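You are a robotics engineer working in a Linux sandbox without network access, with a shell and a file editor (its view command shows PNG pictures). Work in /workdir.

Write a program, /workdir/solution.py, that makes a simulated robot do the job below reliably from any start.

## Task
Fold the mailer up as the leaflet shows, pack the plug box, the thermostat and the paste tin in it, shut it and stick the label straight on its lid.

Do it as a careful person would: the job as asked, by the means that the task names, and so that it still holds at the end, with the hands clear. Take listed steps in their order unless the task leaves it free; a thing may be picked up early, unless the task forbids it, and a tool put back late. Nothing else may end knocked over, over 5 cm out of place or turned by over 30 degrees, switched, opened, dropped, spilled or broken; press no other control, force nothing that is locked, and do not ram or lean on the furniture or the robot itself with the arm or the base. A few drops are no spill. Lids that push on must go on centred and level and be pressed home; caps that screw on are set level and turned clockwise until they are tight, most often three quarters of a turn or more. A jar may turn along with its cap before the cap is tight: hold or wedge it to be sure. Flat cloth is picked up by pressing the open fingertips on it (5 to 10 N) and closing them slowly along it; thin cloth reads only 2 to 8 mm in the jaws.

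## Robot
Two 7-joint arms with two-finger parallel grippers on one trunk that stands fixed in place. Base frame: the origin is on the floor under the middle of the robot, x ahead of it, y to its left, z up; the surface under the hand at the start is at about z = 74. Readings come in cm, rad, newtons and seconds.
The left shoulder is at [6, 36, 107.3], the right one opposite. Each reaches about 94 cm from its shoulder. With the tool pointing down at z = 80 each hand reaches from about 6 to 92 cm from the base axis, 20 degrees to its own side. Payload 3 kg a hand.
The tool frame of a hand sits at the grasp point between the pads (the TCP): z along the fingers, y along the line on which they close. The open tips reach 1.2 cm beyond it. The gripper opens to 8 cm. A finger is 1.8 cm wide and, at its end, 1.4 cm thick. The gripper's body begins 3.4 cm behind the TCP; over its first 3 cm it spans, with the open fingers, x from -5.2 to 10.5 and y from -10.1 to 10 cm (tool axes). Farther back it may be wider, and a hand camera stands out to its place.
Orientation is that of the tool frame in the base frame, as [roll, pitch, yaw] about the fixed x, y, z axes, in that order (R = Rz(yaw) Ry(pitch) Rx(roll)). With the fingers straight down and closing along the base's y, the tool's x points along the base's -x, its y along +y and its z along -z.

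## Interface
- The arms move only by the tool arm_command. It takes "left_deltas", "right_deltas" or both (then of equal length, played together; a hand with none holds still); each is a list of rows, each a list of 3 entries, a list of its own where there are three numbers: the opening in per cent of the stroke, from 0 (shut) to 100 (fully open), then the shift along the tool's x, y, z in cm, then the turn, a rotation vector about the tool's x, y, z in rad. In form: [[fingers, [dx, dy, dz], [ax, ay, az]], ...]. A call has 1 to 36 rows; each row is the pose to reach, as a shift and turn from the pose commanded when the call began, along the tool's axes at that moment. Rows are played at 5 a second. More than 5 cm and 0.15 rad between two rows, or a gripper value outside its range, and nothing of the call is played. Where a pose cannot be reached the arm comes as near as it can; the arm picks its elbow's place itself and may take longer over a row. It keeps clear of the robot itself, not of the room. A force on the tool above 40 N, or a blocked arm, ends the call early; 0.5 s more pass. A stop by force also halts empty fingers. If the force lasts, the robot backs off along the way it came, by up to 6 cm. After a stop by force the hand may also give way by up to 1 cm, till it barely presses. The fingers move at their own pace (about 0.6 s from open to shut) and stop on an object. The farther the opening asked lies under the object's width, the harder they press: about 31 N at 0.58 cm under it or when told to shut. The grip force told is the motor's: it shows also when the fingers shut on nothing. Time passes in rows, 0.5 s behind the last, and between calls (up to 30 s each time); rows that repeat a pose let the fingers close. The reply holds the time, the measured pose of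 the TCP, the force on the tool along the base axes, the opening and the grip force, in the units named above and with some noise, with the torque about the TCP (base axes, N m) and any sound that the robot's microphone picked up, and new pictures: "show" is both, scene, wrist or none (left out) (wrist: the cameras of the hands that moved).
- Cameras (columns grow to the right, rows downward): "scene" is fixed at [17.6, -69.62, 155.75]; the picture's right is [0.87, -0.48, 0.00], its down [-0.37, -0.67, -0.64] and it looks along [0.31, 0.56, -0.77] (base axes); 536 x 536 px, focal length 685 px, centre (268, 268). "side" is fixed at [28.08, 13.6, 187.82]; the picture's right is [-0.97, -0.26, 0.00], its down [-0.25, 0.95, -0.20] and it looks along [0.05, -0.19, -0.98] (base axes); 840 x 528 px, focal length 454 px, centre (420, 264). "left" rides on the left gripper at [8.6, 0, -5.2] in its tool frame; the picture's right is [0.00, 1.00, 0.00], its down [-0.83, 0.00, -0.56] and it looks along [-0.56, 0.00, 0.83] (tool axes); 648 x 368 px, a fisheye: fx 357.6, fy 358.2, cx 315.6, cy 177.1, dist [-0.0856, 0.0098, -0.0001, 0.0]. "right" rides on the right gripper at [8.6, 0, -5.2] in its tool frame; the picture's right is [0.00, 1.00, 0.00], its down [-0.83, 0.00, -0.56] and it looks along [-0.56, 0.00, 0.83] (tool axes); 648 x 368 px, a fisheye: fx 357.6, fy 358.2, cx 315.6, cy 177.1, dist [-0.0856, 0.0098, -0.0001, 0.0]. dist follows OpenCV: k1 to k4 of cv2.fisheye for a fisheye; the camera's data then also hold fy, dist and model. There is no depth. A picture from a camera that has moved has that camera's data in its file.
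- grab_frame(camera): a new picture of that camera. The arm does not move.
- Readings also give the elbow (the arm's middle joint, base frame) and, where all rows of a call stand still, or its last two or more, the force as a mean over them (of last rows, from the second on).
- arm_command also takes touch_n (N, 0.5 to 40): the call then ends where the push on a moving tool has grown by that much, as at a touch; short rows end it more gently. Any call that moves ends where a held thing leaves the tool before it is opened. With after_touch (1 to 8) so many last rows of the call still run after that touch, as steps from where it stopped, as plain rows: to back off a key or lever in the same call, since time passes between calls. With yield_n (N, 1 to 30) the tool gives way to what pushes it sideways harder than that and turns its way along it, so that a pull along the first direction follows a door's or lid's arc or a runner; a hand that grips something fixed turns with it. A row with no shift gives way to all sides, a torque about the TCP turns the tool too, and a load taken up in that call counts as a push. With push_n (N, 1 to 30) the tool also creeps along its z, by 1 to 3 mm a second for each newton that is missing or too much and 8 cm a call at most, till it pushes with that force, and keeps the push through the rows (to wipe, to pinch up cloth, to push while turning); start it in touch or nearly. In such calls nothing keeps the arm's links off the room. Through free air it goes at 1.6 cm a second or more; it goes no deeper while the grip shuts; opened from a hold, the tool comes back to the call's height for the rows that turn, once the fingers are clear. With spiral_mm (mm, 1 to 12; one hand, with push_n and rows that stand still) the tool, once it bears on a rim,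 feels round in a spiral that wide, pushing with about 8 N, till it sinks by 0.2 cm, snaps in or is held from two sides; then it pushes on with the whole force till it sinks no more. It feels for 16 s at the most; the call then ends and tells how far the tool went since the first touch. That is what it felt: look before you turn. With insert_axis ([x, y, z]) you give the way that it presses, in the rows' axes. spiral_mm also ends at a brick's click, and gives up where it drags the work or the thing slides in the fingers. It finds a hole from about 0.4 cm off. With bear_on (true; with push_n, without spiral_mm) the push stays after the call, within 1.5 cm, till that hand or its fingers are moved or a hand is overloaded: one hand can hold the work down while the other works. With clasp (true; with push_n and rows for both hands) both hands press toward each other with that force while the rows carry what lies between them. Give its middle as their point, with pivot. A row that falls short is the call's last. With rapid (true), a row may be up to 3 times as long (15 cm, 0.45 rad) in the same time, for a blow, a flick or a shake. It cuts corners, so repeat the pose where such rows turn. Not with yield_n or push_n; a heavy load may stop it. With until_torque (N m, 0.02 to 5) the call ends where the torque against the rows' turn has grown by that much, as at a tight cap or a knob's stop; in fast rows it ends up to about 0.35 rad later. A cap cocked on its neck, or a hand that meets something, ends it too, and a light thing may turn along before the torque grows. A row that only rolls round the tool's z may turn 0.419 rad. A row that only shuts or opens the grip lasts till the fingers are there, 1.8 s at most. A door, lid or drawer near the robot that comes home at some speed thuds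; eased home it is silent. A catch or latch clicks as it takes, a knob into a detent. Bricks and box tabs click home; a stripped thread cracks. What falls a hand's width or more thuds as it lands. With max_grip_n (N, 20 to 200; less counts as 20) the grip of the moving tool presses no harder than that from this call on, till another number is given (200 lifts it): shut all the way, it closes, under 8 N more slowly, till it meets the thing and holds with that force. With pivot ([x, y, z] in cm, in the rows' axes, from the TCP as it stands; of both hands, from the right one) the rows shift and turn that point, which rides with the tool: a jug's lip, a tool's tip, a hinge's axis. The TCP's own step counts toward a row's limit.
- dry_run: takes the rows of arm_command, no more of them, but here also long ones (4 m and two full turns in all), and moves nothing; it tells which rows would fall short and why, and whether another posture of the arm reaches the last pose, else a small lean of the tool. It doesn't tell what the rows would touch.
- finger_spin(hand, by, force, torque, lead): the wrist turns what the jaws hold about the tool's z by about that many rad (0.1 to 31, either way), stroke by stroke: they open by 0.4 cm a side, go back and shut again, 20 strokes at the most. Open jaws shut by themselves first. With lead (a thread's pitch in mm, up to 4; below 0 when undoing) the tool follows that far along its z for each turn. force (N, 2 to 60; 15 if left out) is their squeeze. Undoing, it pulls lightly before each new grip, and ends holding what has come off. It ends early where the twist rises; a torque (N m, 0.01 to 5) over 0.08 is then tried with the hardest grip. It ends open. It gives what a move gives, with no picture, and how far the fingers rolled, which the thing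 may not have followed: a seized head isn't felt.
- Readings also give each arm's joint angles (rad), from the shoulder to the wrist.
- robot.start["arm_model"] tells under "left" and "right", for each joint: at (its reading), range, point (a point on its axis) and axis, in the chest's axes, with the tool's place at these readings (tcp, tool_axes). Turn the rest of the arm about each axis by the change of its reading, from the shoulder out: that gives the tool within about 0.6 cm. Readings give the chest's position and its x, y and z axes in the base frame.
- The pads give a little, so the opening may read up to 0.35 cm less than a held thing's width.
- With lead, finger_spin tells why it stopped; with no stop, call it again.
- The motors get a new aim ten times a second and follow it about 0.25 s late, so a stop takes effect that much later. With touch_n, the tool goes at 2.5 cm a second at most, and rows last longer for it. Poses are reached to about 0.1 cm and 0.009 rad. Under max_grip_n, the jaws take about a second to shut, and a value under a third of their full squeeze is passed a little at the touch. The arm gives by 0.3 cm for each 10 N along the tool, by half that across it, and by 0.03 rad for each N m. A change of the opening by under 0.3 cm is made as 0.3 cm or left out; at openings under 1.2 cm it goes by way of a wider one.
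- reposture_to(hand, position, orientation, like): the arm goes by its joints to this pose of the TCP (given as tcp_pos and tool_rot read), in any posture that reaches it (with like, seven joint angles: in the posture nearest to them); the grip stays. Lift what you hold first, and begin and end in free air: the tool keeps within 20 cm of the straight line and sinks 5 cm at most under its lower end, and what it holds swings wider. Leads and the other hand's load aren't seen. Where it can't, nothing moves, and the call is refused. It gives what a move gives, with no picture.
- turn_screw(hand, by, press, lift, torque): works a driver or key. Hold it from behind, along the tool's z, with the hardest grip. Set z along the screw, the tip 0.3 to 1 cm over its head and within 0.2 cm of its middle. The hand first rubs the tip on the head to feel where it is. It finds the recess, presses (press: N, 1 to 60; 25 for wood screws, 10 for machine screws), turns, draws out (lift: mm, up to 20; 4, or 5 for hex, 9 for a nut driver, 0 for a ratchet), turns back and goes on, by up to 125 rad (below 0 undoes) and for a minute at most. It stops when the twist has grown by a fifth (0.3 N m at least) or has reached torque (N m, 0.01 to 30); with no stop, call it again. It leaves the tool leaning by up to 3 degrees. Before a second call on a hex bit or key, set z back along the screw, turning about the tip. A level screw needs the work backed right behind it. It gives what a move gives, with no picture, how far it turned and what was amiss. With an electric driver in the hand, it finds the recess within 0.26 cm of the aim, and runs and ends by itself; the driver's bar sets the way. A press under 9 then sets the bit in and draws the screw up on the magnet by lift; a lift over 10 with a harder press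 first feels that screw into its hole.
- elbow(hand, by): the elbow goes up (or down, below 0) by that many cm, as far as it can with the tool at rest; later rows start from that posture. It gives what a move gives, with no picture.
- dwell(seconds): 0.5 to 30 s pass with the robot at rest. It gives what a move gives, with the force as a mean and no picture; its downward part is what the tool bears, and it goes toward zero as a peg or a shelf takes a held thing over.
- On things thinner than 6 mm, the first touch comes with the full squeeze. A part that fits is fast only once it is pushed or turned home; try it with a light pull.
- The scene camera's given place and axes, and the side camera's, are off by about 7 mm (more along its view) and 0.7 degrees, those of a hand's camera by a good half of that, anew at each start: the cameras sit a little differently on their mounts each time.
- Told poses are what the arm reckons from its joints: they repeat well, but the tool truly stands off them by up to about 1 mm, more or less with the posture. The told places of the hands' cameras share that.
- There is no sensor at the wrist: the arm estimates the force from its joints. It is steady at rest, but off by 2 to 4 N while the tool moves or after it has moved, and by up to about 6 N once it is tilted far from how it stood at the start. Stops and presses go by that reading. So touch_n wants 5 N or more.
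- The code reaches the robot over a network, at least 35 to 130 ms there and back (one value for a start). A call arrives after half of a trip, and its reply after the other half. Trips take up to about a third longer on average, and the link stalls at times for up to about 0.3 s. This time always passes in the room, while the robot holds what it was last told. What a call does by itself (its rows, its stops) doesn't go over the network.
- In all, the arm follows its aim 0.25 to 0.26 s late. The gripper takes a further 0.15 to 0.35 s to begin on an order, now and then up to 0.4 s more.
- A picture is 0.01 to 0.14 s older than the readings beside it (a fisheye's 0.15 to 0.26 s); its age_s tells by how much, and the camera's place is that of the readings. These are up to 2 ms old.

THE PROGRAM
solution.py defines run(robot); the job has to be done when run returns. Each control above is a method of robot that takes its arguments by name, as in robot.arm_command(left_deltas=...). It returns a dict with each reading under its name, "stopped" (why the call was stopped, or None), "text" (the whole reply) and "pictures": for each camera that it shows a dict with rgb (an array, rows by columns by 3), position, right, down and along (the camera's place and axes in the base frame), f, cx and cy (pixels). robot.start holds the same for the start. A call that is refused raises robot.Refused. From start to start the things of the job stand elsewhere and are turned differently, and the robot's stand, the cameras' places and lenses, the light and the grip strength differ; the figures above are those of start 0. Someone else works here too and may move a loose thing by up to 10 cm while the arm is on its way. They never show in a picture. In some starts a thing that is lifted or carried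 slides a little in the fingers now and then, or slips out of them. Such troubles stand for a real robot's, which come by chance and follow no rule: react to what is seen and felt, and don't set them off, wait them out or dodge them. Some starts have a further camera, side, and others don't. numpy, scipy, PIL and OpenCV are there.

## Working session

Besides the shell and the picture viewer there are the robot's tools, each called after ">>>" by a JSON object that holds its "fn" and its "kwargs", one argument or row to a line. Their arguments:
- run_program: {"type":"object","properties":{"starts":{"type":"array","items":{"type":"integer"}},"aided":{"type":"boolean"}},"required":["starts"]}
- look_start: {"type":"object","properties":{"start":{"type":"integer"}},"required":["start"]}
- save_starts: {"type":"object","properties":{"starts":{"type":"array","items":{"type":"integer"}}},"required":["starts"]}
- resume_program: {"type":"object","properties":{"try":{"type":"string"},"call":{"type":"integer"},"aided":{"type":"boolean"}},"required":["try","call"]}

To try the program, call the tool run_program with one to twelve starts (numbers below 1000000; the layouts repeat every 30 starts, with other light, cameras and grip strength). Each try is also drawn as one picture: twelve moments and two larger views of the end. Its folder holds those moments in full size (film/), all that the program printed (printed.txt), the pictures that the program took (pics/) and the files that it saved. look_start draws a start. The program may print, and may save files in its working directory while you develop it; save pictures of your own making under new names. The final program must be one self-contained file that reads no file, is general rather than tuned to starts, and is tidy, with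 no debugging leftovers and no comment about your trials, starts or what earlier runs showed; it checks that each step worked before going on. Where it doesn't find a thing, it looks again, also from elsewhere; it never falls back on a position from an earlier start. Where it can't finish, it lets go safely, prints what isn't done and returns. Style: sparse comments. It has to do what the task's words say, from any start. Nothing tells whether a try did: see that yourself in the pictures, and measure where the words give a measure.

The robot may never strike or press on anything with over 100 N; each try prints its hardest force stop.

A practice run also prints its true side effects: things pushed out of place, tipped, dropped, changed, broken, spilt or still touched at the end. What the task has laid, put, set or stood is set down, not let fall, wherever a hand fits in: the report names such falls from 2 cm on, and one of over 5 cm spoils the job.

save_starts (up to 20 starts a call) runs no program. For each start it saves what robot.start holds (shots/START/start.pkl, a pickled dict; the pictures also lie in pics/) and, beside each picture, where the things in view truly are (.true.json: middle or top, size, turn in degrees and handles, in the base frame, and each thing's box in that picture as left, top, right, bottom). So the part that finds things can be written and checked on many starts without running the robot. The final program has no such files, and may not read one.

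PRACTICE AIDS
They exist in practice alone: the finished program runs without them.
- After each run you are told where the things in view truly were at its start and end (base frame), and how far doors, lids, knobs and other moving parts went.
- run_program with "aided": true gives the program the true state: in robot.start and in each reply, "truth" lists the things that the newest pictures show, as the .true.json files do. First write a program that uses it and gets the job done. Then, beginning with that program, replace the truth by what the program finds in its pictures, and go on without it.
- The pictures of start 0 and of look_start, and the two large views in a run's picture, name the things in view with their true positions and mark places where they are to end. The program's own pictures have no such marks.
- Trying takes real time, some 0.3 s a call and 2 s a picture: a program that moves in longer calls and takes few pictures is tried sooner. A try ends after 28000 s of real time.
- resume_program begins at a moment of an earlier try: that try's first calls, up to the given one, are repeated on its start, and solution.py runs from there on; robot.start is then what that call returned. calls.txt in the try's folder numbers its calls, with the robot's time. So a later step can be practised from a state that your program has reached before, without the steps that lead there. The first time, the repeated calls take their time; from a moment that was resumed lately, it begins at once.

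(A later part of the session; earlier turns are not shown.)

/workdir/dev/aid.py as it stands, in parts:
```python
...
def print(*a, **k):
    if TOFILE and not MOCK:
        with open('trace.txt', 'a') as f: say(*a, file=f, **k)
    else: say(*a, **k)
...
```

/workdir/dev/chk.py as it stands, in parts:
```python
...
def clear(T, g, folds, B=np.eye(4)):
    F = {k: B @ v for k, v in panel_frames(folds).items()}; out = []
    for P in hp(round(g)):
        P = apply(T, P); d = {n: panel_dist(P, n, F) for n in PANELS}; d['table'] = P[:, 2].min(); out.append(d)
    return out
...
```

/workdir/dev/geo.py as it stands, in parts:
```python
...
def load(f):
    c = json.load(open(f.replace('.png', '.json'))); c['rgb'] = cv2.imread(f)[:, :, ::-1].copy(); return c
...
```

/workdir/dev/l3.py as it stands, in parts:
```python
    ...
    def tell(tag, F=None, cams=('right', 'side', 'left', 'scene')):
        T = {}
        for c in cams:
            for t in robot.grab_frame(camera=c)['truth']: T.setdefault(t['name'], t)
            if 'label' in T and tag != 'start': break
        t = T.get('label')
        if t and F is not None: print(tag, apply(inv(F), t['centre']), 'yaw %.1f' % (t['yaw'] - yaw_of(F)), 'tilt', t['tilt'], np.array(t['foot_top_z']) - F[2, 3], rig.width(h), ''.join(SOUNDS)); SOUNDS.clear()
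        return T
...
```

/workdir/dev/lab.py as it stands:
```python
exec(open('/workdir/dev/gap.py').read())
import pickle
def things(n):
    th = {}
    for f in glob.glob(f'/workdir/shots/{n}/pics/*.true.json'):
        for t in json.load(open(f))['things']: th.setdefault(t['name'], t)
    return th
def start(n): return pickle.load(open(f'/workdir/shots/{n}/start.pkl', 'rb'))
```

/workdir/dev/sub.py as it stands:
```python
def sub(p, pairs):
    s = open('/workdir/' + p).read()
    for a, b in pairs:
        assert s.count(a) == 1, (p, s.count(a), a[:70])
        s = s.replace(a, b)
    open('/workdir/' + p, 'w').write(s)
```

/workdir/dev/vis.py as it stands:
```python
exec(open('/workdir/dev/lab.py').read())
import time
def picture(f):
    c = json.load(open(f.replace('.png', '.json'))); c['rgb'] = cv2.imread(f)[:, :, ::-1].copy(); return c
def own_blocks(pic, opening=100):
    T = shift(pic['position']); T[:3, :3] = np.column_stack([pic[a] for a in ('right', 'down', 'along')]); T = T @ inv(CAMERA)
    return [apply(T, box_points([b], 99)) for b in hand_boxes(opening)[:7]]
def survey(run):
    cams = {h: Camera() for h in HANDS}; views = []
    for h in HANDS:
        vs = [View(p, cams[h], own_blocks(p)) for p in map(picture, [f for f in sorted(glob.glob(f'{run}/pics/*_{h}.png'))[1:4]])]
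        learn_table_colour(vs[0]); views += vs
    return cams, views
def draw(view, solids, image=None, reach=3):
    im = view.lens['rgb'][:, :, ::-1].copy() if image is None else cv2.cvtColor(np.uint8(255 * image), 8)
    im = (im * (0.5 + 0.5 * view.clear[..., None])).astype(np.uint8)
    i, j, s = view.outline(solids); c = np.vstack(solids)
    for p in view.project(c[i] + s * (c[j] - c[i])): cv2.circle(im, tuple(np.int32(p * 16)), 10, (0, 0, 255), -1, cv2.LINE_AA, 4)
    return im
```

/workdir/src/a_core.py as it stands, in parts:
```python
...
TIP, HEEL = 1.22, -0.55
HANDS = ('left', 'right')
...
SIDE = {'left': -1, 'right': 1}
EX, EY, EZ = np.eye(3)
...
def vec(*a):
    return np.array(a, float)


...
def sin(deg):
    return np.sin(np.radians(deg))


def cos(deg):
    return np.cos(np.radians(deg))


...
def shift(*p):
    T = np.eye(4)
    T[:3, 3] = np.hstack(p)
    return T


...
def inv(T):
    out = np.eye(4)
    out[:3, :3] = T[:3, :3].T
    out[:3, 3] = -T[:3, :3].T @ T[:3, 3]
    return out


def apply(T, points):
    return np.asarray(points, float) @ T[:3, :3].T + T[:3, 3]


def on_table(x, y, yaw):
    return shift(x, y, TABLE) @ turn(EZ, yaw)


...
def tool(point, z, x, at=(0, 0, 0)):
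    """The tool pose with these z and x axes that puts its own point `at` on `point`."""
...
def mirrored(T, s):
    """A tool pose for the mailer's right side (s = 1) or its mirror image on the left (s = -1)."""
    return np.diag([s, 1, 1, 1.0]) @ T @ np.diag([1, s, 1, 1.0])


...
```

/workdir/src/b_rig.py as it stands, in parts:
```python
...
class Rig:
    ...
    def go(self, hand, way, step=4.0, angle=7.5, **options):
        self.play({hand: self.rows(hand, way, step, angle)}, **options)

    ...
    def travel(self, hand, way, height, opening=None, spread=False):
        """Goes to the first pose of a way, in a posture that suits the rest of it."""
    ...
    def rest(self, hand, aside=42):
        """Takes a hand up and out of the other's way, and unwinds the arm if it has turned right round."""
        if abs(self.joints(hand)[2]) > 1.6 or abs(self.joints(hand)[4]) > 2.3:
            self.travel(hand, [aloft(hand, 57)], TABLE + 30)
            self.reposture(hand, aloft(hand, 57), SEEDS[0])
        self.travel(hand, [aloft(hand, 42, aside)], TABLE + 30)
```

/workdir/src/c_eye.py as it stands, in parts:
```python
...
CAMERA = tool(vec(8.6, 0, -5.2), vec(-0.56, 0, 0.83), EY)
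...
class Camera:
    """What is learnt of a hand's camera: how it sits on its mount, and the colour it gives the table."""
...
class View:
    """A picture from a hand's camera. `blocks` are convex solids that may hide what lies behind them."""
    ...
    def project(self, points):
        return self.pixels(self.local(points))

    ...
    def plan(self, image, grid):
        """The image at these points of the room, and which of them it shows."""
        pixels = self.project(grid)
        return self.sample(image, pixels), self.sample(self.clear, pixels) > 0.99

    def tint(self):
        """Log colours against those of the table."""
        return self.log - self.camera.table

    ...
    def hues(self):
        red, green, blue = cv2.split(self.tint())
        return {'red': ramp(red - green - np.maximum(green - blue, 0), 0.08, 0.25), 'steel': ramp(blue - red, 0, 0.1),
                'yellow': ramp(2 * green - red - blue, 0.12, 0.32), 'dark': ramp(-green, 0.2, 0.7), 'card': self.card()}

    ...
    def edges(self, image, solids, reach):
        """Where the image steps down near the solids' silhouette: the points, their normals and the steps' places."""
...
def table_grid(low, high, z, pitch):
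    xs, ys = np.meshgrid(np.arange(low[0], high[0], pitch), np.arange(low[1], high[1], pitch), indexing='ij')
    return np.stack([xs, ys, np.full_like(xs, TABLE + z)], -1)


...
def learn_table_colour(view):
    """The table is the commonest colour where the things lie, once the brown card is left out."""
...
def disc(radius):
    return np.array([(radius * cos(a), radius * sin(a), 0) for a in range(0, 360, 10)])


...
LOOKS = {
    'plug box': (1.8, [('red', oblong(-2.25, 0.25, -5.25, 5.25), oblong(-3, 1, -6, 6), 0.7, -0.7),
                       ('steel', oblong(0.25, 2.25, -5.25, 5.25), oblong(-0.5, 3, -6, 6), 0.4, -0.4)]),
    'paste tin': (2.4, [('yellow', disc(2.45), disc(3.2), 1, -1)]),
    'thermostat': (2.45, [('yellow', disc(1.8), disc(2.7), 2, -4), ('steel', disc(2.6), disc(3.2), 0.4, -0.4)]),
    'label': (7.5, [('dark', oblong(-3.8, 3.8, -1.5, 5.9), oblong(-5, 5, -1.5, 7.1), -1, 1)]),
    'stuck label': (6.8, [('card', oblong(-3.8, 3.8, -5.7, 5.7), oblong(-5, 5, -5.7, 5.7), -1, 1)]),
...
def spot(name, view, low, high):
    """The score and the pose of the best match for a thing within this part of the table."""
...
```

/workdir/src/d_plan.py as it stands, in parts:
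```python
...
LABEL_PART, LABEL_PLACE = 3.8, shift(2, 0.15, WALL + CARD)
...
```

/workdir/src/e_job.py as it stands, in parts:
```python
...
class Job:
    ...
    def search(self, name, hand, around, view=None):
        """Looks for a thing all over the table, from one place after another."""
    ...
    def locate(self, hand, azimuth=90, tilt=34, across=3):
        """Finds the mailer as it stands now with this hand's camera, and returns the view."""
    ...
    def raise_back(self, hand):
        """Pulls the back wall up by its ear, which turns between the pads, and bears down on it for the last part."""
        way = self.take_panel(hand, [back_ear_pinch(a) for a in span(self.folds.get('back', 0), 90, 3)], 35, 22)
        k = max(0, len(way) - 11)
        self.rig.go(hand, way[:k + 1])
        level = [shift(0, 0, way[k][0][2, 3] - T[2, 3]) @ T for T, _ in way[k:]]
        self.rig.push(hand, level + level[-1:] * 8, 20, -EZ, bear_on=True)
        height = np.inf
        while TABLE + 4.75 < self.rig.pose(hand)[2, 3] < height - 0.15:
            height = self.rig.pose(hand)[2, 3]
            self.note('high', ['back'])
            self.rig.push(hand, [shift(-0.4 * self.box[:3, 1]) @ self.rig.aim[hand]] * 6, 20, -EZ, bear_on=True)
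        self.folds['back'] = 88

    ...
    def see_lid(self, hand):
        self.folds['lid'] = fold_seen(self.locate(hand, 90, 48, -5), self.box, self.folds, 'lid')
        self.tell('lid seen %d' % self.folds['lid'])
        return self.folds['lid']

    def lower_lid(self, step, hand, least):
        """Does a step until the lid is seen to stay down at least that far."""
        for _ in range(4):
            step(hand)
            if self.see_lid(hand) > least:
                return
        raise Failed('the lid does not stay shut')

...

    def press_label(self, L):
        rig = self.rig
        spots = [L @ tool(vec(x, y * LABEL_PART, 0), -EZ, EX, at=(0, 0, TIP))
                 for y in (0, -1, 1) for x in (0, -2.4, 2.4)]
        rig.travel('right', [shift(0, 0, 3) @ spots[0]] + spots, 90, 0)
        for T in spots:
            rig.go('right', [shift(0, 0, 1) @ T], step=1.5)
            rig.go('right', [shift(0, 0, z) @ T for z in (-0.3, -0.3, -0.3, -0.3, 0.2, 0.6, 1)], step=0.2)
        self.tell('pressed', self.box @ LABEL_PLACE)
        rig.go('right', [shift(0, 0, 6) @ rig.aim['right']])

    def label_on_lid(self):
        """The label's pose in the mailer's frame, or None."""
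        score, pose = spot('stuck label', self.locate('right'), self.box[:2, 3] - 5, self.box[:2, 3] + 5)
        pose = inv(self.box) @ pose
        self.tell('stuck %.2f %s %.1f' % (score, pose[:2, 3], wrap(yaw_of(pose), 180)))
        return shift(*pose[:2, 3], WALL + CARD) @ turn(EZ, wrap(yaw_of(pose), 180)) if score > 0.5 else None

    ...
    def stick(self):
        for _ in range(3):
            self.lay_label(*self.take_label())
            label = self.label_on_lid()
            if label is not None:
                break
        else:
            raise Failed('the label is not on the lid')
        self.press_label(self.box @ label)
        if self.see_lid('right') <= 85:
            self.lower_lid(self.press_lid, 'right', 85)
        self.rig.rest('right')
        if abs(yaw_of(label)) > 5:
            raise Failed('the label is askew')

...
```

```bash
cd /workdir && tail -22 runs/122_start77/trace.txt | cut -c1-200; cat dev/sheet.py; cat dev/col2.py | head -30
```

```text
L22: box [50.2 28.7] -94.6 z-0.05 t0 |   moved 0.0 -0.1 0.2 err 0.02 -0.06 0.2 share 1.00 tuck_in
45: box [50.  28.9] -92.9 z-0.05 t0 |back=91 lid=39 tuck=69 RT=94 RI=86 | l [-2.33 -1.68 14.36] F[-1  1  5] w8.00 | r [10.02 -7.71  7.49] F[ 2 -2 20] w7.96
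71: box [49.9 28.9] -92.3 z-0.05 t0 |back=90 lid=65 tuck=108 RW=89 | l [-2.32 -1.97  9.47] F[ 0 -2  5] w7.22 | r [ 9.92 -7.67  7.5 ] F[ 0 -1 19] w7.98
down: box [49.9 28.9] -92.3 z-0.05 t0 |lid=84 tuck=95 | l [-2.36 -2.71  8.36] F[-1  2  3] w7.96 | r [ 9.92 -7.66  7.49] F[ 1 -1 19] w7.96
L23: box [49.9 28.9] -92.3 z-0.05 t0 |   moved 0.2 0.2 -2.1 err -0.16 -0.08 0.1 share 1.00 see_lid
  seen lid 90 true 84
>> lid seen 90
pressed: box [50.  28.9] -92.3 z-0.05 t0 |lid=92 tuck=88 | l [-0.16 -3.63  7.63] F[-1 -2 12] w0.00
L24 [49.84 29.06] -92.29885484875663 0.9929078014184397
  seen lid 90 true 92
>> lid seen 90
>> grips right [1.01 1.02 3.7 ]
  route reach_label r 1.0 F
hard [-0.06  1.05  1.7 ] yaw 0.0 tilt 6 [0.  3.4] 0.06 0.0
above [ 0.1   3.69 10.1 ] yaw 0.3 tilt 75 [ 4.6 15.5] 0.06 0.0
landed [-0.02  1.89  1.2 ] yaw 0.3 tilt 2 [-0.3  2.7] 0.1 0.0
pinned [-0.03  1.99  1.2 ] yaw 0.3 tilt 2 [-0.3  2.7] 0.1 0.0
free [-0.    1.39 -0.1 ] yaw 0.3 tilt 2 [-0.4  0.1] 1.99 0.0
L25 [50.43 28.96] -91.10925304552899 0.91
>> stuck 0.78 [1.99 0.54] 0.6
  route press_label r inf 
end {'front': 89.5, 'back': 90.7, 'lid': 91.2, 'tuck': 88.4, 'left wing': 89.1, 'left outer': 89.6, 'left top': 91.6, 'left inner': 87.8, 'right wing': 89.1, 'right outer': 89.6, 'right top': 93.0, 'r
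"""python dev/sheet.py RUN out.png n1 n2 ... : contact sheet of a run's pictures"""
import sys, glob, cv2, numpy as np
run = glob.glob('/workdir/runs/%s*' % sys.argv[1])[0]; ims = []
for n in sys.argv[3:]:
    f = glob.glob(run + '/pics/%s_*.png' % n.zfill(3))[0]; im = cv2.imread(f)
    if 'side' in f: im = im[60:428, 150:798]
    elif 'scene' in f: im = cv2.resize(im[120:420, 0:528], (648, 368))
    cv2.putText(im, f.split('/')[-1][:-4], (5, 18), 0, .6, (0, 255, 255), 2); ims.append(im)
if len(ims) % 2: ims.append(ims[0] * 0)
cv2.imwrite('/workdir/pics/' + sys.argv[2], np.vstack([np.hstack(ims[i:i + 2]) for i in range(0, len(ims), 2)]))
import sys; __name__ = 'x'; exec(open('/workdir/dev/col.py').read())
E = json.load(open('/workdir/dev/edges.json'))
for run in sorted(glob.glob('/workdir/runs/09[01]_start*')):
    n = int(run.split('start')[1]); th = things(n); W = wides(run); near, left = E[str(n)]
    views = W['left'][1:4] + W['right'][1:4] + (W['left'][4:6] + W['right'][4:5] if '091' in run and len(sys.argv) > 1 else []); calibrate(views, spot_blank(views)[0]); out = ''; t0 = time.time()
    def err(name, r):
        t = th[name]; a = wrap(yaw_of(r[1]) - t['yaw'] + 90 * (name == 'plug box')) if name in ('plug box', 'label') else 0
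        return ' %s %.2f %s %.1f' % (name[:2], r[0], np.round(r[1][:2, 3] - t['centre'][:2], 1), a)
    for name in LOOKS: out += err(name, spot(name, W['right' if name == 'label' else 'left'][0], (near - 8, -50), (near + 50, left)))
    v = W['left'][0]; keep = v.clear.copy()
    for name in ITEMS:
        v.clear = keep.copy(); cv2.circle(v.clear, tuple(np.int32(v.project(np.array(th[name]['centre'])))), 50 if name == 'plug box' else 25, 0, -1); out += ' %.2f' % spot(name, v, (near - 8, -50), (near + 50, left))[0]
    v.clear = keep
    print(n, out, '%.1fs' % (time.time() - t0))
    if '091' in run:
        c = np.array(th['label']['centre'][:2]); out = err('label', spot('label', W['right'][4], c - 20, c + 20))
        for v in W['left'][4:7]:
            tcp = (v.told @ inv(CAMERA))[:2, 3]; name = min(ITEMS, key=lambda k: np.linalg.norm(th[k]['centre'][:2] - tcp))
            if np.linalg.norm(th[name]['centre'][:2] - tcp) < 1: out += err(name, spot(name, v, tcp - 15, tcp + 15))
        print('   close', out)
```

```bash
cd /workdir && python dev/sheet.py 122_start80 a.png 3 42 46 50; cat runs/122_start80/trace.txt | cut -c1-200; sed -n 1,25p dev/col.py | cut -c1-250; grep -h -E "^high|pinned.*back" runs/122_start{75,77,79,82,85}/trace.txt | sed -E 's/\| l .*\| r/| r/' | cut -c1-140
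```

```text
end: box [53.3 -0.4] -65.2 z-0.05 t0 |front=0
exec(open('/workdir/dev/vis.py').read())
np.set_printoptions(precision=2, suppress=True, linewidth=200)
def wides(run):
    cams = {h: Camera() for h in HANDS}; W = {}; V = []
    for h in HANDS:
        vs = [View(p, cams[h], own_blocks(p)) for p in map(picture, sorted(glob.glob(f'{run}/pics/*_{h}.png'))[1:])]
        learn_table_colour(vs[0]); W[h] = vs
    return W
if __name__ == '__main__':
  tiles = []
  for run in sorted(glob.glob('/workdir/runs/09[01]_start*')):
    n = int(run.split('start')[1]); th = things(n); W = wides(run); row = []
    for name, h, z in (('plug box', 'left', 1.8), ('paste tin', 'left', 2.5), ('thermostat', 'left', 2.45), ('label', 'right', 7.5)):
        t = th[name]; T = on_table(*t['centre'][:2], t['yaw']); v = W[h][0]
        g = apply(T, table_grid((-8, -8), (8, 8), z - TABLE, 0.125))
        tint, seen = v.plan(v.tint(), g); r, gg, b = cv2.split(tint)
        row += [np.uint8(np.clip(np.exp(tint) * 130, 0, 255))[:, :, ::-1], np.uint8(np.clip(np.dstack([(b - r) * 3, (gg - b) * 0.8, (r - gg) * 1.3]), 0, 1) * 255)]
    tiles.append(np.hstack(row)); print(n, W['left'][0].camera.table, end=';')
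  cv2.imwrite('/workdir/pics/a.png', cv2.resize(np.vstack(tiles), None, fx=0.8, fy=0.8, interpolation=cv2.INTER_AREA))
high: box [49.9  6.2] -90.0 z0.05 t0 |back=85 RBE=92 RO=19 | r [8.93 2.57 4.81] F[ 4 -3 16] w0.27
pinned: box [50.3  6.4] -91.7 z-0.05 t0 |front=85 back=91 LO=11 | r [9.   2.1  4.27] F[ 2  0 19] w0.27
high: box [49.1 27.1] -90.6 z0.05 t0 |back=90 LO=17 RBE=94 RO=16 | r [8.78 3.11 4.77] F[14  8 21] w0.30
pinned: box [49.4 28.2] -96.3 z-0.05 t0 |front=91 back=92 LO=4 RBE=86 RW=-4 | r [9.17 3.01 4.65] F[ 6  6 20] w0.29
high: box [44.5  6.4] -90.6 z-0.05 t0 |back=85 LO=19 RBE=92 RO=19 | r [8.87 2.56 4.88] F[ 5 -4 16] w0.28
pinned: box [44.8  6.6] -91.7 z-0.05 t0 |front=88 back=91 LO=13 | r [9.   2.14 4.39] F[ 4  1 19] w0.28
high: box [51.8  5.6] -91.1 z0.05 t0 |back=80 LFE=88 RBE=93 | r [8.76 2.95 5.39] F[ 9 -1 20] w0.28
pinned: box [52.4  6. ] -92.9 z-0.05 t0 |front=88 back=91 LFE=82 LO=12 | r [8.97 2.13 4.61] F[ 7 -2 21] w0.28
high: box [52.1  6.1] -91.1 z0.05 t0 |back=82 LO=18 RBE=92 RO=17 | r [8.78 2.87 5.25] F[ 5 -3 18] w0.28
high: box [52.2  6.1] -90.6 z0.05 t0 |back=89 | r [8.78 2.27 4.78] F[ 4 -4 18] w0.28
pinned: box [52.5  6.4] -92.3 z-0.05 t0 |front=90 back=92 LO=4 | r [9.   2.   4.52] F[ 4  3 19] w0.28
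```

View /workdir/pics/a.png

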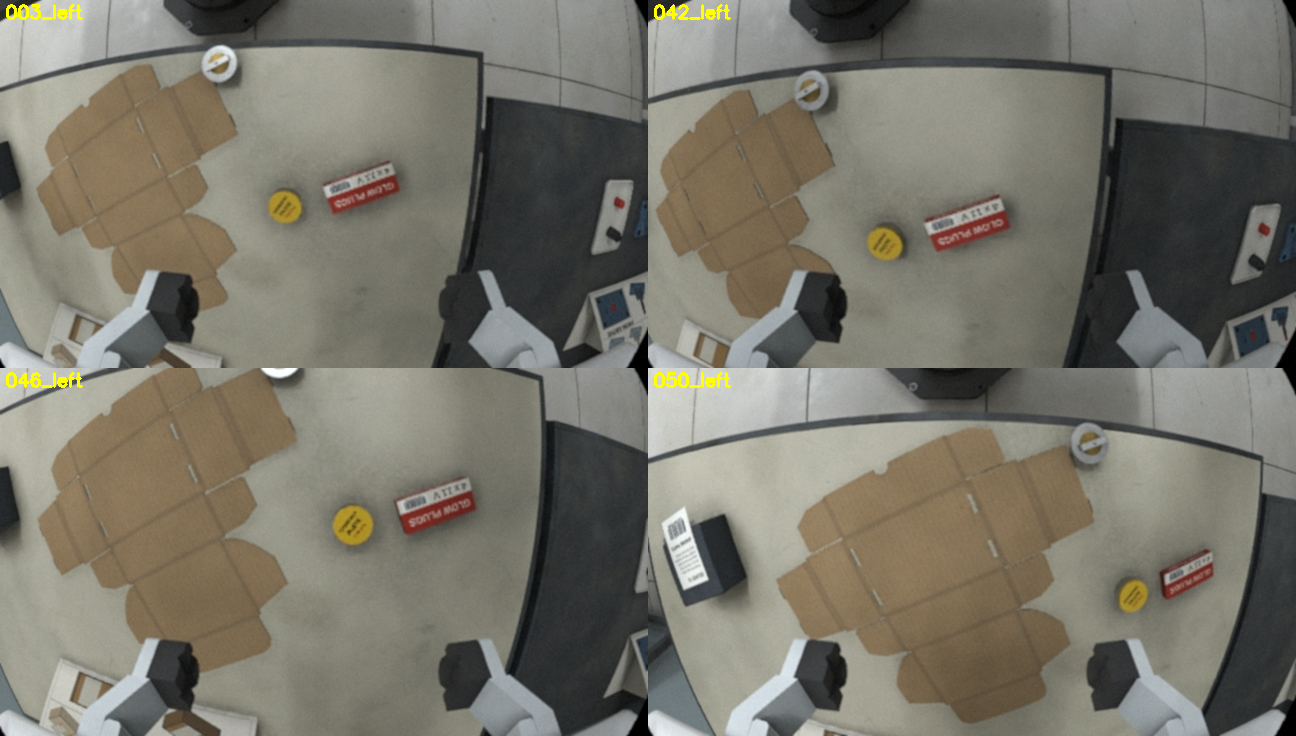

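```bash
cd /workdir && cat dev/vis.py | cut -c1-220; cat > dev/wide.py <<'E'
import sys; __name__ = 'x'; exec(open('/workdir/dev/col.py').read())
E = json.load(open('/workdir/dev/edges.json'))
runs = sum((sorted(glob.glob('/workdir/runs/%s_start*' % r)) for r in sys.argv[1:]), []); R = {k: [] for k in ('plug box', 'paste tin', 'thermostat', 'label')}
for run in runs:
    n = int(run.split('start')[1]); th = things(n % 30); near, left = E[str(n % 30)]; V = {}
    for h in HANDS:
        p = picture(sorted(glob.glob(f'{run}/pics/*_{h}.png'))[1]); V[h] = View(p, Camera(), own_blocks(p)); learn_table_colour(V[h])
    for name in R:
        v = V['right' if name == 'label' else 'left']; keep = v.clear.copy(); c = np.array(th[name]['centre'])
        s, T = spot(name, v, c[:2] - 2, c[:2] + 2)
        cv2.circle(v.clear, tuple(map(int, v.project(c))), {'plug box': 50, 'label': 70}.get(name, 22), 0, -1); f, F = spot(name, v, (near, -50), (near + 52, left)); v.clear = keep
        R[name].append((round(float(s), 2), round(float(f), 2), n))
for name, r in R.items(): print(name, len(r), 'low', sorted(r)[:6], 'false', sorted(r, key=lambda x: -x[1])[:4], 'median', np.median([x[0] for x in r]))
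E
python dev/wide.py 111 114 116 121 122
```

```text
exec(open('/workdir/dev/lab.py').read())
import time
def picture(f):
    c = json.load(open(f.replace('.png', '.json'))); c['rgb'] = cv2.imread(f)[:, :, ::-1].copy(); return c
def own_blocks(pic, opening=100):
    T = shift(pic['position']); T[:3, :3] = np.column_stack([pic[a] for a in ('right', 'down', 'along')]); T = T @ inv(CAMERA)
    return [apply(T, box_points([b], 99)) for b in hand_boxes(opening)[:7]]
def survey(run):
    cams = {h: Camera() for h in HANDS}; views = []
    for h in HANDS:
        vs = [View(p, cams[h], own_blocks(p)) for p in map(picture, [f for f in sorted(glob.glob(f'{run}/pics/*_{h}.png'))[1:4]])]
        learn_table_colour(vs[0]); views += vs
    return cams, views
def draw(view, solids, image=None, reach=3):
    im = view.lens['rgb'][:, :, ::-1].copy() if image is None else cv2.cvtColor(np.uint8(255 * image), 8)
    im = (im * (0.5 + 0.5 * view.clear[..., None])).astype(np.uint8)
    i, j, s = view.outline(solids); c = np.vstack(solids)
    for p in view.project(c[i] + s * (c[j] - c[i])): cv2.circle(im, tuple(np.int32(p * 16)), 10, (0, 0, 255), -1, cv2.LINE_AA, 4)
    return im
plug box 48 low [(0.52, 0.25, 43), (0.58, 0.2, 73), (0.66, 0.2, 67), (0.67, 0.17, 40), (0.67, 0.19, 74), (0.67, 0.2, 59)] false [(0.71, 0.26, 49), (0.71, 0.25, 34), (0.52, 0.25, 43), (0.79, 0.25, 51)] median 0.725
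paste tin 48 low [(0.82, 0.08, 56), (0.82, 0.1, 47), (0.82, 0.14, 65), (0.83, 0.07, 54), (0.83, 0.1, 40), (0.84, 0.08, 86)] false [(0.91, 0.17, 83), (0.82, 0.14, 65), (0.91, 0.11, 78), (0.9, 0.11, 81)] median 0.89
thermostat 48 low [(0.21, 0.15, 80), (0.22, 0.17, 45), (0.28, 0.15, 66), (0.29, 0.16, 75), (0.3, 0.18, 46), (0.3, 0.18, 55)] false [(0.49, 0.22, 81), (0.42, 0.21, 51), (0.34, 0.21, 84), (0.49, 0.2, 54)] median 0.41
label 48 low [(0.59, 0.41, 75), (0.6, 0.48, 68), (0.7, 0.42, 45), (0.73, 0.51, 66), (0.78, 0.44, 85), (0.79, 0.42, 48)] false [(0.9, 0.58, 56), (0.91, 0.57, 40), (0.89, 0.57, 58), (0.88, 0.57, 59)] median 0.91
```

```bash
cd /workdir && cat > dev/th.py <<'E'
import sys; __name__ = 'x'; exec(open('/workdir/dev/col.py').read())
E = json.load(open('/workdir/dev/edges.json')); D = []
for run in sum((sorted(glob.glob('/workdir/runs/%s_start*' % r)) for r in '111 114 116 121 122'.split()), []):
    n = int(run.split('start')[1]); th = things(n % 30); cam = Camera(); fs = sorted(glob.glob(f'{run}/pics/*_left.png'))[1:]
    for k, f in enumerate(fs[:12]):
        p = picture(f); v = View(p, cam, own_blocks(p)); c = np.array(th['thermostat']['centre'])
        if k == 0: learn_table_colour(v)
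        tcp = (v.told @ inv(CAMERA))[:3, 3]
        close = np.linalg.norm(tcp[:2] - c[:2]) < 2 and tcp[2] < 92
        if k == 0 or close: D.append((n, 'close' if close else 'wide', f, cam.table, c, E[str(n % 30)]))
        if close: break
import pickle; pickle.dump(D, open('/workdir/dev/th.pkl', 'wb')); print(len(D))
tiles = []
for n, kind, f, table, c, _ in D:
    if kind == 'wide' and n in (80, 45, 66, 75, 46, 55, 81, 54) or kind == 'close' and n in (45, 66, 75, 46, 55, 76, 81, 54):
        p = picture(f); v = View(p, Camera(), own_blocks(p)); v.camera.table = table
        g = table_grid(c[:2] - 4.5, c[:2] + 4.5, 2.45, 0.09); tint, _ = v.plan(v.tint(), g); r, gg, b = cv2.split(tint); H = v.hues()
        ims = [np.uint8(np.clip(np.exp(tint) * 130, 0, 255))[:, :, ::-1]] + [cv2.cvtColor(np.uint8(255 * np.clip(x, 0, 1)), 8) for x in (v.plan(H['yellow'], g)[0], v.plan(H['steel'], g)[0], 0.5 + (r - b), 0.5 + gg * 0.6)]
        t = np.vstack([x[:100, :100] for x in ims]).copy(); cv2.putText(t, '%d%s' % (n, kind[0]), (2, 12), 0, .45, (0, 0, 255), 1); tiles.append(t)
cv2.imwrite('/workdir/pics/a.png', np.hstack(tiles))
E
python dev/th.py
```

```text
82
```

View /workdir/pics/a.png

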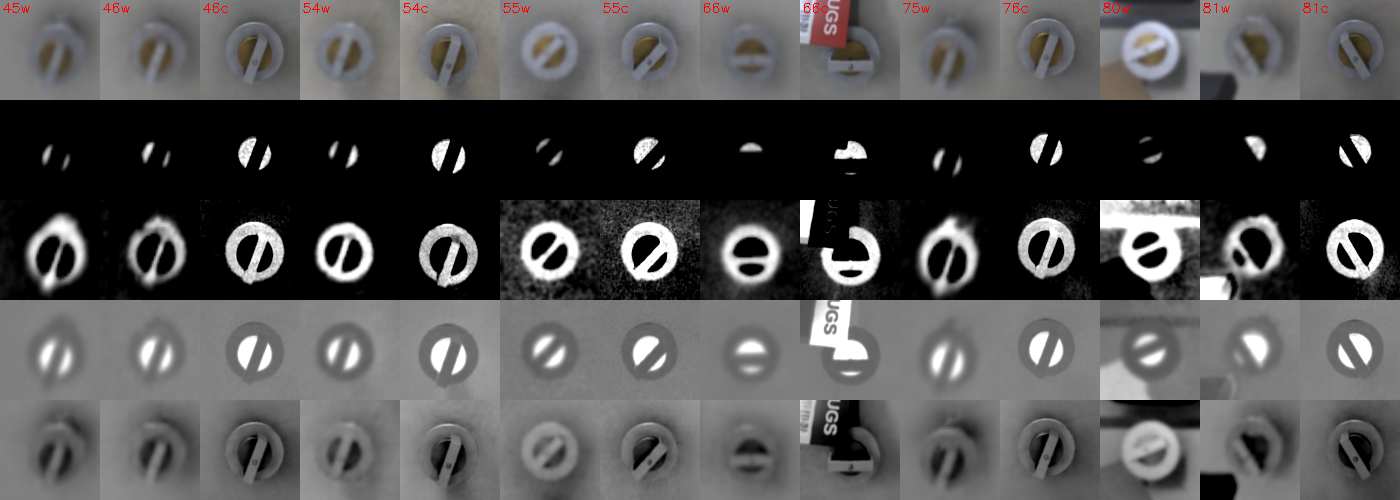

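```bash
cd /workdir && cat > dev/th2.py <<'E'
import sys, pickle; __name__ = 'x'; exec(open('/workdir/dev/col.py').read())
D = pickle.load(open('/workdir/dev/th.pkl', 'rb'))
def P(a, b, c, d, e, y=0): return (2.45, [('card', disc(1.5), disc(2.5), a, -b), ('steel', disc(1.5), disc(2.5), -c, d), ('steel', disc(2.6), disc(3.2), e, -e)] + [('yellow', disc(1.8), disc(2.7), y, -2 * y)] * bool(y))
V = {'old': LOOKS['thermostat'], 'a': P(.7, 1, .4, .4, .3), 'b': P(.8, 1.6, .2, .2, .3), 'c': P(.6, 1.2, .3, .3, .3, .6), 'd': P(.8, 2.4, 0, .1, .3, .5)}
R = {k: [] for k in V}
for n, kind, f, table, c, (near, left) in D:
    p = picture(f); v = View(p, Camera(), own_blocks(p)); v.camera.table = table; keep = v.clear.copy()
    for k in V:
        LOOKS['thermostat'] = V[k]; v.clear = keep.copy(); s, T = spot('thermostat', v, c[:2] - 2, c[:2] + 2)
        px = v.project(c); cv2.circle(v.clear, tuple(map(int, px)), int(np.linalg.norm(v.project(c + (0, 3.5, 0)) - px)), 0, -1)
        fs, F = spot('thermostat', v, *(((near, -50), (near + 52, left)) if kind == 'wide' else (c[:2] - 13, c[:2] + 13)))
        R[k].append((kind, n, s, fs, *(T[:2, 3] - c[:2]), F[0, 3] - near, F[1, 3]))
for k, r in R.items():
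    for kind in ('wide', 'close'):
        a = np.array([x[1:] for x in r if x[0] == kind]); i = np.argsort(a[:, 1])[:3]; j = np.argsort(-a[:, 2])[:3]; o = np.array([x[1:] for x in R['old'] if x[0] == kind])
        print(k, kind, 'low', a[i, :2].ravel(), 'med %.2f' % np.median(a[:, 1]), 'false', a[j][:, [0, 2, 5, 6]].ravel().round(2).tolist(), 'err', a[:, 3:5].mean(0), a[:, 3:5].std(0))
E
python dev/th2.py
```

```text
old wide low [80.    0.21 45.    0.22 66.    0.28] med 0.41 false [81.0, 0.22, -0.7, 7.15, 51.0, 0.21, -0.28, 6.86, 84.0, 0.21, -0.35, 7.68] err [-0.08  0.05] [0.47 0.36]
old close low [52.    0.22 41.    0.66 84.    0.73] med 0.82 false [61.0, 0.4, 30.06, 41.6, 52.0, 0.17, 12.12, 50.05, 50.0, 0.14, -1.99, 27.92] err [-0.    0.03] [0.35 0.34]
a wide low [45.    0.5  46.    0.5  75.    0.52] med 0.64 false [69.0, 0.42, 7.79, 47.64, 50.0, 0.42, 23.25, 37.18, 39.0, 0.41, 8.75, 47.82] err [-0.01  0.04] [0.46 0.37]
a close low [52.    0.28 66.    0.53 54.    0.62] med 0.74 false [52.0, 0.36, 2.8, 34.48, 57.0, 0.31, 13.88, 46.69, 66.0, 0.31, 12.48, 34.25] err [0.11 0.04] [0.32 0.34]
b wide low [45.    0.44 80.    0.46 75.    0.47] med 0.58 false [72.0, 0.32, 15.21, 32.32, 69.0, 0.32, 7.86, 47.64, 77.0, 0.32, 5.36, 33.43] err [0.01 0.04] [0.46 0.38]
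b close low [52.    0.03 66.    0.4  54.    0.57] med 0.68 false [66.0, 0.25, 12.48, 34.32, 52.0, 0.25, 13.55, 41.12, 82.0, 0.22, 10.12, 51.3] err [0.13 0.04] [0.32 0.34]
c wide low [45.    0.46 46.    0.48 80.    0.49] med 0.62 false [69.0, 0.27, 7.82, 47.64, 77.0, 0.26, 5.43, 33.43, 72.0, 0.26, 15.21, 32.39] err [-0.    0.03] [0.46 0.37]
c close low [52.    0.12 66.    0.56 54.    0.73] med 0.81 false [52.0, 0.22, 13.62, 41.12, 82.0, 0.21, 10.12, 51.26, 56.0, 0.2, 17.39, 62.04] err [0.11 0.04] [0.32 0.34]
d wide low [45.    0.44 80.    0.45 75.    0.48] med 0.60 false [51.0, 0.24, -0.28, 6.93, 84.0, 0.24, -0.35, 7.72, 50.0, 0.24, 51.43, -18.5] err [0.03 0.04] [0.47 0.38]
d close low [52.   -0.22 66.    0.39 54.    0.69] med 0.79 false [52.0, 0.21, 13.55, 41.12, 50.0, 0.19, -1.92, 27.92, 68.0, 0.18, -1.35, 13.61] err [0.16 0.08] [0.31 0.45]
```

```bash
cd /workdir && python - <<'E'
exec(open('dev/sub.py').read())
sub('src/c_eye.py', [("""    'thermostat': (2.45, [('yellow', disc(1.8), disc(2.7), 2, -4), ('steel', disc(2.6), disc(3.2), 0.4, -0.4)]),
""", """    'thermostat': (2.65, [('card', disc(1.5), disc(2.5), 0.6, -1.2), ('yellow', disc(1.8), disc(2.7), 0.6, -1.2),
                          ('steel', disc(1.5), disc(2.5), -0.3, 0.3), ('steel', disc(2.6), disc(3.2), 0.3, -0.3)]),
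""")])
sub('src/e_job.py', [("TABLE + 4.75 <", "TABLE + 4.85 <"),
("""    def press_label(self, L):
        rig = self.rig
        spots = [L @ tool(vec(x, y * LABEL_PART, 0), -EZ, EX, at=(0, 0, TIP))
                 for y in (0, -1, 1) for x in (0, -2.4, 2.4)]
        rig.travel('right', [shift(0, 0, 3) @ spots[0]] + spots, 90, 0)
        for T in spots:
            rig.go('right', [shift(0, 0, 1) @ T], step=1.5)
            rig.go('right', [shift(0, 0, z) @ T for z in (-0.3, -0.3, -0.3, -0.3, 0.2, 0.6, 1)], step=0.2)
        self.tell('pressed', self.box @ LABEL_PLACE)
        rig.go('right', [shift(0, 0, 6) @ rig.aim['right']])

    def label_on_lid(self):
""", """    def press_label(self, hand, L):
        rig = self.rig
        spots = [L @ mirrored(tool(vec(x, y * LABEL_PART, 0), -EZ, EX, at=(0, 0, TIP)), SIDE[hand])
                 for y in (0, -1, 1) for x in (0, -2.4, 2.4)]
        rig.travel(hand, [shift(0, 0, 3) @ spots[0]] + spots, 90, 0)
        for T in spots:
            rig.go(hand, [shift(0, 0, 1) @ T], step=1.5)
            rig.go(hand, [shift(0, 0, z) @ T for z in (-0.3, -0.3, -0.3, -0.3, 0.2, 0.6, 1)], step=0.2)
        self.tell('pressed', self.box @ LABEL_PLACE)
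        rig.go(hand, [shift(0, 0, 6) @ rig.aim[hand]])

    def label_on_lid(self, hand):
"""),
("spot('stuck label', self.locate('right'),", "spot('stuck label', self.locate(hand),"),
("""            label = self.label_on_lid()
            if label is not None:
                break
""", """            label = self.label_on_lid('left')
            if label is not None:
                break
            self.rig.rest('left')
"""),
("""        self.press_label(self.box @ label)
        if self.see_lid('right') <= 85:
            self.lower_lid(self.press_lid, 'right', 85)
        self.rig.rest('right')
""", """        self.press_label('left', self.box @ label)
        if self.see_lid('left') <= 85:
            self.lower_lid(self.press_lid, 'left', 85)
        self.rig.rest('left')
""")])
E
./final; sed -n 98,119p dev/mock.py | cut -c1-330; cat > dev/th3.py <<'E'
import sys, re; __name__ = 'x'; exec(open('/workdir/dev/col.py').read())
for run in sorted(glob.glob('/workdir/runs/122_start*')):
    tr = open(run + '/trace.txt').read(); m = re.search(r'L1[34]: box \[ ?([\d.]+) +([\d.]+)\] (-[\d.]+)', tr)
    if not m: continue
    B = on_table(*map(float, m.groups())); cam = Camera(); out = ''
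    for k, f in enumerate(sorted(glob.glob(run + '/pics/*_left.png'))[1:]):
        p = picture(f); v = View(p, cam, own_blocks(p))
        if k == 0: learn_table_colour(v)
        if k > 8 and np.linalg.norm(v.told[:3, 3] - apply(B, (-3 - 42 * sin(34), 3, 3 + 42 * cos(34)))) < 5:
            s, T = spot('thermostat', v, B[:2, 3] - 7, B[:2, 3] + 7); d = np.linalg.norm(apply(inv(B), T[:3, 3])[:2] - (1.5, -2.85))
            if s > 0.1: out += ' %.2f%s' % (s, '*%.1f' % d if d < 4 else '')
    print(run[-2:], out)
E
python dev/th3.py
```

```text
2033 solution.py
TRUE = [S['true_box'](r.T)]; J = S['Job']; r.synced = 1
S.update(learn_table_colour=lambda v: 0, spot_blank=lambda v: TRUE[0], calibrate=lambda v, b: (b, 1), table_edges=lambda v: EDGES)
def _spot(name, view, low, high):
    if name == 'stuck label': return 1, S['JOB'].box @ S['shift'](2, 0, 0)
    t = r.T[name]; return 1, S['on_table'](*t['centre'][:2], {'plug box': S['wrap'](t['yaw'], 180) - 90, 'label': t['yaw']}.get(name, -90))
S.update(spot=_spot, track=lambda view, box, folds: (1, box))
J.packed = lambda self, name: self.locate('left') or True
def _pack(self, name):
    r.busy = name
    return lambda: (r.T[name].update(centre=[0, 200, 0]), setattr(r, 'busy', None))
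J.view = lambda self, hand: 1; J.locate_blank = lambda self, views: setattr(self, 'box', TRUE[0]) or True; J.find_blank = lambda self: (TRUE.__setitem__(0, S['blank_at'](*r.last)), setattr(self, 'box', TRUE[0]))
def wrapped(name, before):
    f = getattr(J, name)
    def g(self, *a, **k): after = before(self, *a); out = f(self, *a, **k); after and after(); return out
    setattr(J, name, g)
def _drag(self, last): r.last = last; r.log += ' >%.0f,%.0f,%.0f' % tuple(last)
def _park(self, name):
    x, y = self.parking_place(name)[:2, 3]
    r.busy = name; r.log += ' %s(%.0f,%.0f)' % (name[:2], x, y)
    return lambda: (r.T[name].update(centre=[x, y, 75], yaw=0), setattr(r, 'busy', None))
r.log = ''; wrapped('drag', _drag); wrapped('park', _park); wrapped('pack', _pack)
if __import__('os').environ.get('FROM') or len(sys.argv) > 2: r.synced = 0
74  0.12 0.10 0.16 0.19 0.86*0.6 0.84*0.6 0.85*0.6 0.85*0.7 0.81*0.9 0.81*0.9 0.82*0.9 0.80*0.9 0.83*1.0 0.79*1.0 0.80*1.0 0.82*1.0 0.82*1.0 0.82*1.0 0.82*1.0 0.81*1.0 0.81*1.0 0.82*1.0 0.83*1.0 0.80*1.0
75  0.11 0.12 0.13 0.13 0.84*0.9 0.84*0.9 0.84*0.9 0.84*0.9 0.80*1.1 0.80*1.1 0.79*1.1 0.79*1.1 0.82*1.1 0.82*1.1 0.82*1.1 0.83*1.1 0.84*1.1 0.85*1.1 0.85*1.1 0.85*1.0 0.82*1.0 0.82*1.0 0.82*1.0 0.82*1.0
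76  0.12 0.12 0.12 0.38*0.3 0.38*0.3 0.38*0.4 0.37*0.3 0.45*0.3 0.45*0.3 0.45*0.3 0.45*0.3 0.47*0.2 0.45*0.2 0.46*0.2 0.46*0.2 0.43*0.1 0.43*0.2 0.43*0.1 0.43*0.1 0.46*0.1 0.47*0.1 0.46*0.1 0.47*0.2
77  0.12 0.76*0.4 0.76*0.4 0.76*0.4 0.76*0.4 0.75*0.4 0.76*0.4 0.76*0.4 0.75*0.4 0.76*0.3 0.75*0.3 0.75*0.3 0.75*0.3 0.76*0.4 0.76*0.4 0.76*0.4 0.76*0.4 0.75*0.4 0.76*0.4 0.76*0.4 0.75*0.4
78  0.65*0.8 0.65*0.8 0.65*0.8 0.65*0.8 0.60*0.8 0.60*0.8 0.61*0.8 0.61*0.8 0.62*0.7 0.61*0.7 0.60*0.7 0.62*0.7 0.65*0.7 0.64*0.7 0.65*0.7 0.64*0.7 0.63*0.7 0.63*0.7 0.62*0.7 0.63*0.7
79  0.10 0.11 0.17 0.68*1.0 0.68*1.0 0.67*1.0 0.68*1.0 0.67*1.3 0.67*1.3 0.67*1.3 0.68*1.3 0.67*1.4 0.67*1.4 0.67*1.4 0.67*1.4 0.68*1.4 0.67*1.4 0.68*1.4 0.68*1.4 0.67*1.4 0.67*1.4 0.67*1.4 0.66*1.4
82  0.11 0.10 0.70*0.9 0.70*0.9 0.70*0.9 0.71*0.9 0.71*1.0 0.71*1.0 0.70*1.0 0.71*1.0 0.67*1.0 0.69*1.0 0.68*1.0 0.67*1.0 0.71*1.0 0.71*1.0 0.71*1.0 0.71*1.0 0.71*1.0 0.70*1.0 0.71*1.0 0.71*1.0
83  0.10 0.12 0.12
85  0.10 0.12 0.78*0.7 0.79*0.6 0.78*0.7 0.80*0.7 0.79*0.9 0.79*0.9 0.80*0.9 0.79*0.9 0.80*1.0 0.80*1.0 0.79*1.0 0.79*1.0 0.77*1.0 0.79*1.0 0.80*1.0 0.79*1.0 0.78*1.0 0.79*1.1 0.79*1.1 0.80*1.1
86  0.10 0.12 0.89*0.4 0.88*0.4 0.89*0.4 0.88*0.4 0.87*0.6 0.86*0.6 0.86*0.6 0.86*0.5 0.89*0.7 0.89*0.7 0.88*0.7 0.89*0.7 0.87*0.7 0.87*0.7 0.87*0.7 0.87*0.7 0.87*0.7 0.87*0.8 0.87*0.7 0.88*0.7
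```

```bash
cd /workdir; grep -n -A12 "STOP" runs/122_start83/trace.txt | cut -c1-150; python - <<'E'
import sys, re; __name__ = 'x'; exec(open('/workdir/dev/col.py').read())
run='/workdir/runs/122_start83'; B=on_table(52.5,12,-91); L=[]
for f in sorted(glob.glob(run + '/pics/*_left.png'))[9:]:
    p=picture(f)
    if np.linalg.norm(np.array(p['position']) - apply(B, (-3 - 42 * sin(34), 3, 3 + 42 * cos(34)))) < 5: L.append(f)
print([f[-12:-9] for f in L])
ims=[cv2.resize(cv2.imread(f)[90:290,220:420],None,fx=1.6,fy=1.6) for f in L[-22:-14:2]]
cv2.imwrite('/workdir/pics/a.png',np.hstack(ims))
E
```

```text
36:STOP stopped in row 4 (left hand): the held thing left the tool; the commanded pose is now the measured o run/fill/pack
37-L15: box [53.  11.8] -90.6 z-0.05 t0 |   moved 0.2 -0.0 -0.1 err 0.21 -0.04 -0.1 share 0.98 packed
38-L16: box [53.  11.8] -90.6 z-0.05 t0 |   moved 0.2 -0.0 -0.1 err 0.17 0.01 -0.1 share 0.98 packed
39-L17: box [53.  11.8] -90.6 z-0.05 t0 |   moved 0.2 0.0 -0.1 err 0.08 0.08 -0.5 share 0.97 fold_wing
40-over: box [53.1 11.8] -90.6 z-0.05 t0 |lid=-3 RW=149 | l [ -8.67 -10.73   3.4 ] F[-2 -2 25] w2.36 | r [ 1.43  3.06 15.42] F[0 0 2] w5.59
41-L18: box [53.1 11.8] -90.6 z-0.05 t0 |RW=89   moved 0.1 -0.0 -0.5 err 0.05 0.07 -0.3 share 0.99 fold
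42-  seen right wing 88 true 89
43-L19: box [53.1 11.8] -90.6 z-0.05 t0 |   moved 0.1 0.1 -0.3 err 0.21 0.08 -0.0 share 0.98 fold_wing
44-over: box [53.2 11.8] -90.6 z-0.05 t0 |lid=-4 LW=150 | l [-1.15  3.08 15.47] F[-1 -1 -2] w5.59 | r [  8.72 -10.82   3.45] F[ 3 -1 25] w2.55
45-L20: box [53.2 11.8] -91.1 z-0.05 t0 |LW=89   moved 0.2 -0.0 0.6 err 0.20 0.00 0.2 share 0.99 fold
46-  seen left wing 88 true 89
47-L21: box [53.2 11.8] -91.1 z-0.05 t0 |   moved 0.2 0.0 0.2 err 0.20 -0.07 0.3 share 0.98 fold_tuck
48-over: box [53.2 11.8] -91.1 z-0.05 t0 |back=86 lid=-29 tuck=124 | l [-4.35 11.08 13.39] F[ 0 -1  3] w7.98 | r [  9.   -10.68   3.42] F[ 3 -2 25] w2
['153', '154', '155', '158', '186', '187', '188', '191', '202', '203', '204', '207', '220', '221', '222', '225', '239', '240', '241', '244', '390', '391', '392', '395', '434', '435', '436', '439', '453', '454', '455', '458', '474', '475', '476', '479', '497', '498', '499', '502', '519', '520', '521', '524', '587', '588', '589', '592', '625', '626', '627', '630', '647', '648', '649', '652', '659', '660', '661', '664']
```

View /workdir/pics/a.png

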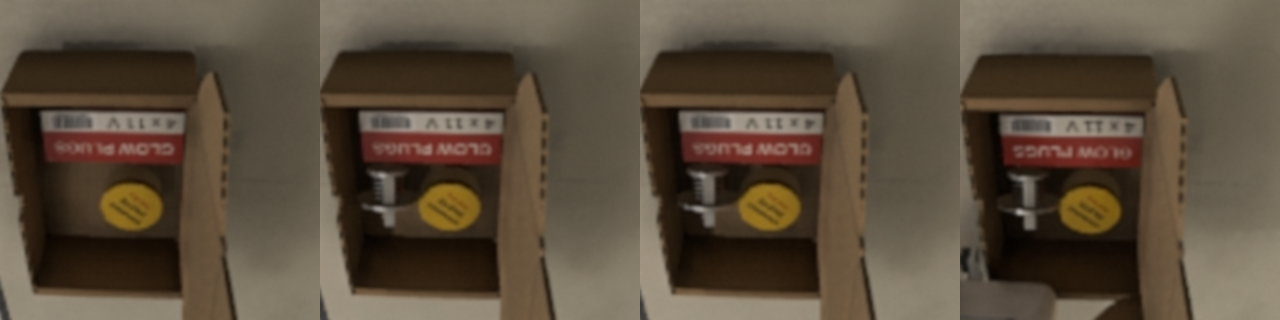

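```bash
cd /workdir && sed -n 31,38p runs/122_start83/trace.txt | cut -c1-150; ls runs/122_start83/pics | grep -E '^(4[3-9]|50).*left.png' | tr '\n' ' '; python dev/sheet.py 122_start83 a.png 453 474 483 497
```

```text
JOLT  fold_up/roll_side/latch_side
pressed: box [53. 12.] -92.3 z-0.05 t0 |LO=90 LT=88 LI=91 | l [-8.67 -1.26  3.39] F[-2 -1 16] w1.67 | r [ 6.69 -5.47  3.23] F[ 3  1 24] w2.36 <heard: 
L12: box [52.7 11.9] -92.3 z-0.05 t0 |   moved -0.0 -0.0 0.1 err 0.12 0.04 0.1 share 0.98 fill
L13: box [52.7 11.9] -92.3 z-0.05 t0 |   moved 0.1 0.0 0.1 err 0.11 0.03 0.1 share 0.99 packed
L14: box [53.  11.8] -90.6 z-0.05 t0 |   moved 0.0 -0.3 -1.6 err 0.21 -0.00 -0.1 share 0.98 packed
STOP stopped in row 4 (left hand): the held thing left the tool; the commanded pose is now the measured o run/fill/pack
L15: box [53.  11.8] -90.6 z-0.05 t0 |   moved 0.2 -0.0 -0.1 err 0.21 -0.04 -0.1 share 0.98 packed
L16: box [53.  11.8] -90.6 z-0.05 t0 |   moved 0.2 -0.0 -0.1 err 0.17 0.01 -0.1 share 0.98 packed
434_left.png 435_left.png 436_left.png 439_left.png 442_left.png 453_left.png 454_left.png 455_left.png 458_left.png 461_left.png 474_left.png 475_left.png 476_left.png 479_left.png 485_left.png 497_left.png 498_left.png 499_left.png 502_left.png 505_left.png 508_left.png Traceback (most recent call last):
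  File "/workdir/dev/sheet.py", line 5, in <module>
    f = glob.glob(run + '/pics/%s_*.png' % n.zfill(3))[0]; im = cv2.imread(f)
        ~~~~~~~~~~~~~~~~~~~~~~~~~~~~~~~~~~~~~~~~~~~~~~^^^
IndexError: list index out of range
```

```bash
cd /workdir && ls runs/122_start83/pics | grep -E '^5[0-2].*left.png' | tr '\n' ' '; python dev/sheet.py 122_start83 a.png 485 497 505 508
```

```text
502_left.png 505_left.png 508_left.png 519_left.png 520_left.png 521_left.png 524_left.png 527_left.png 
```

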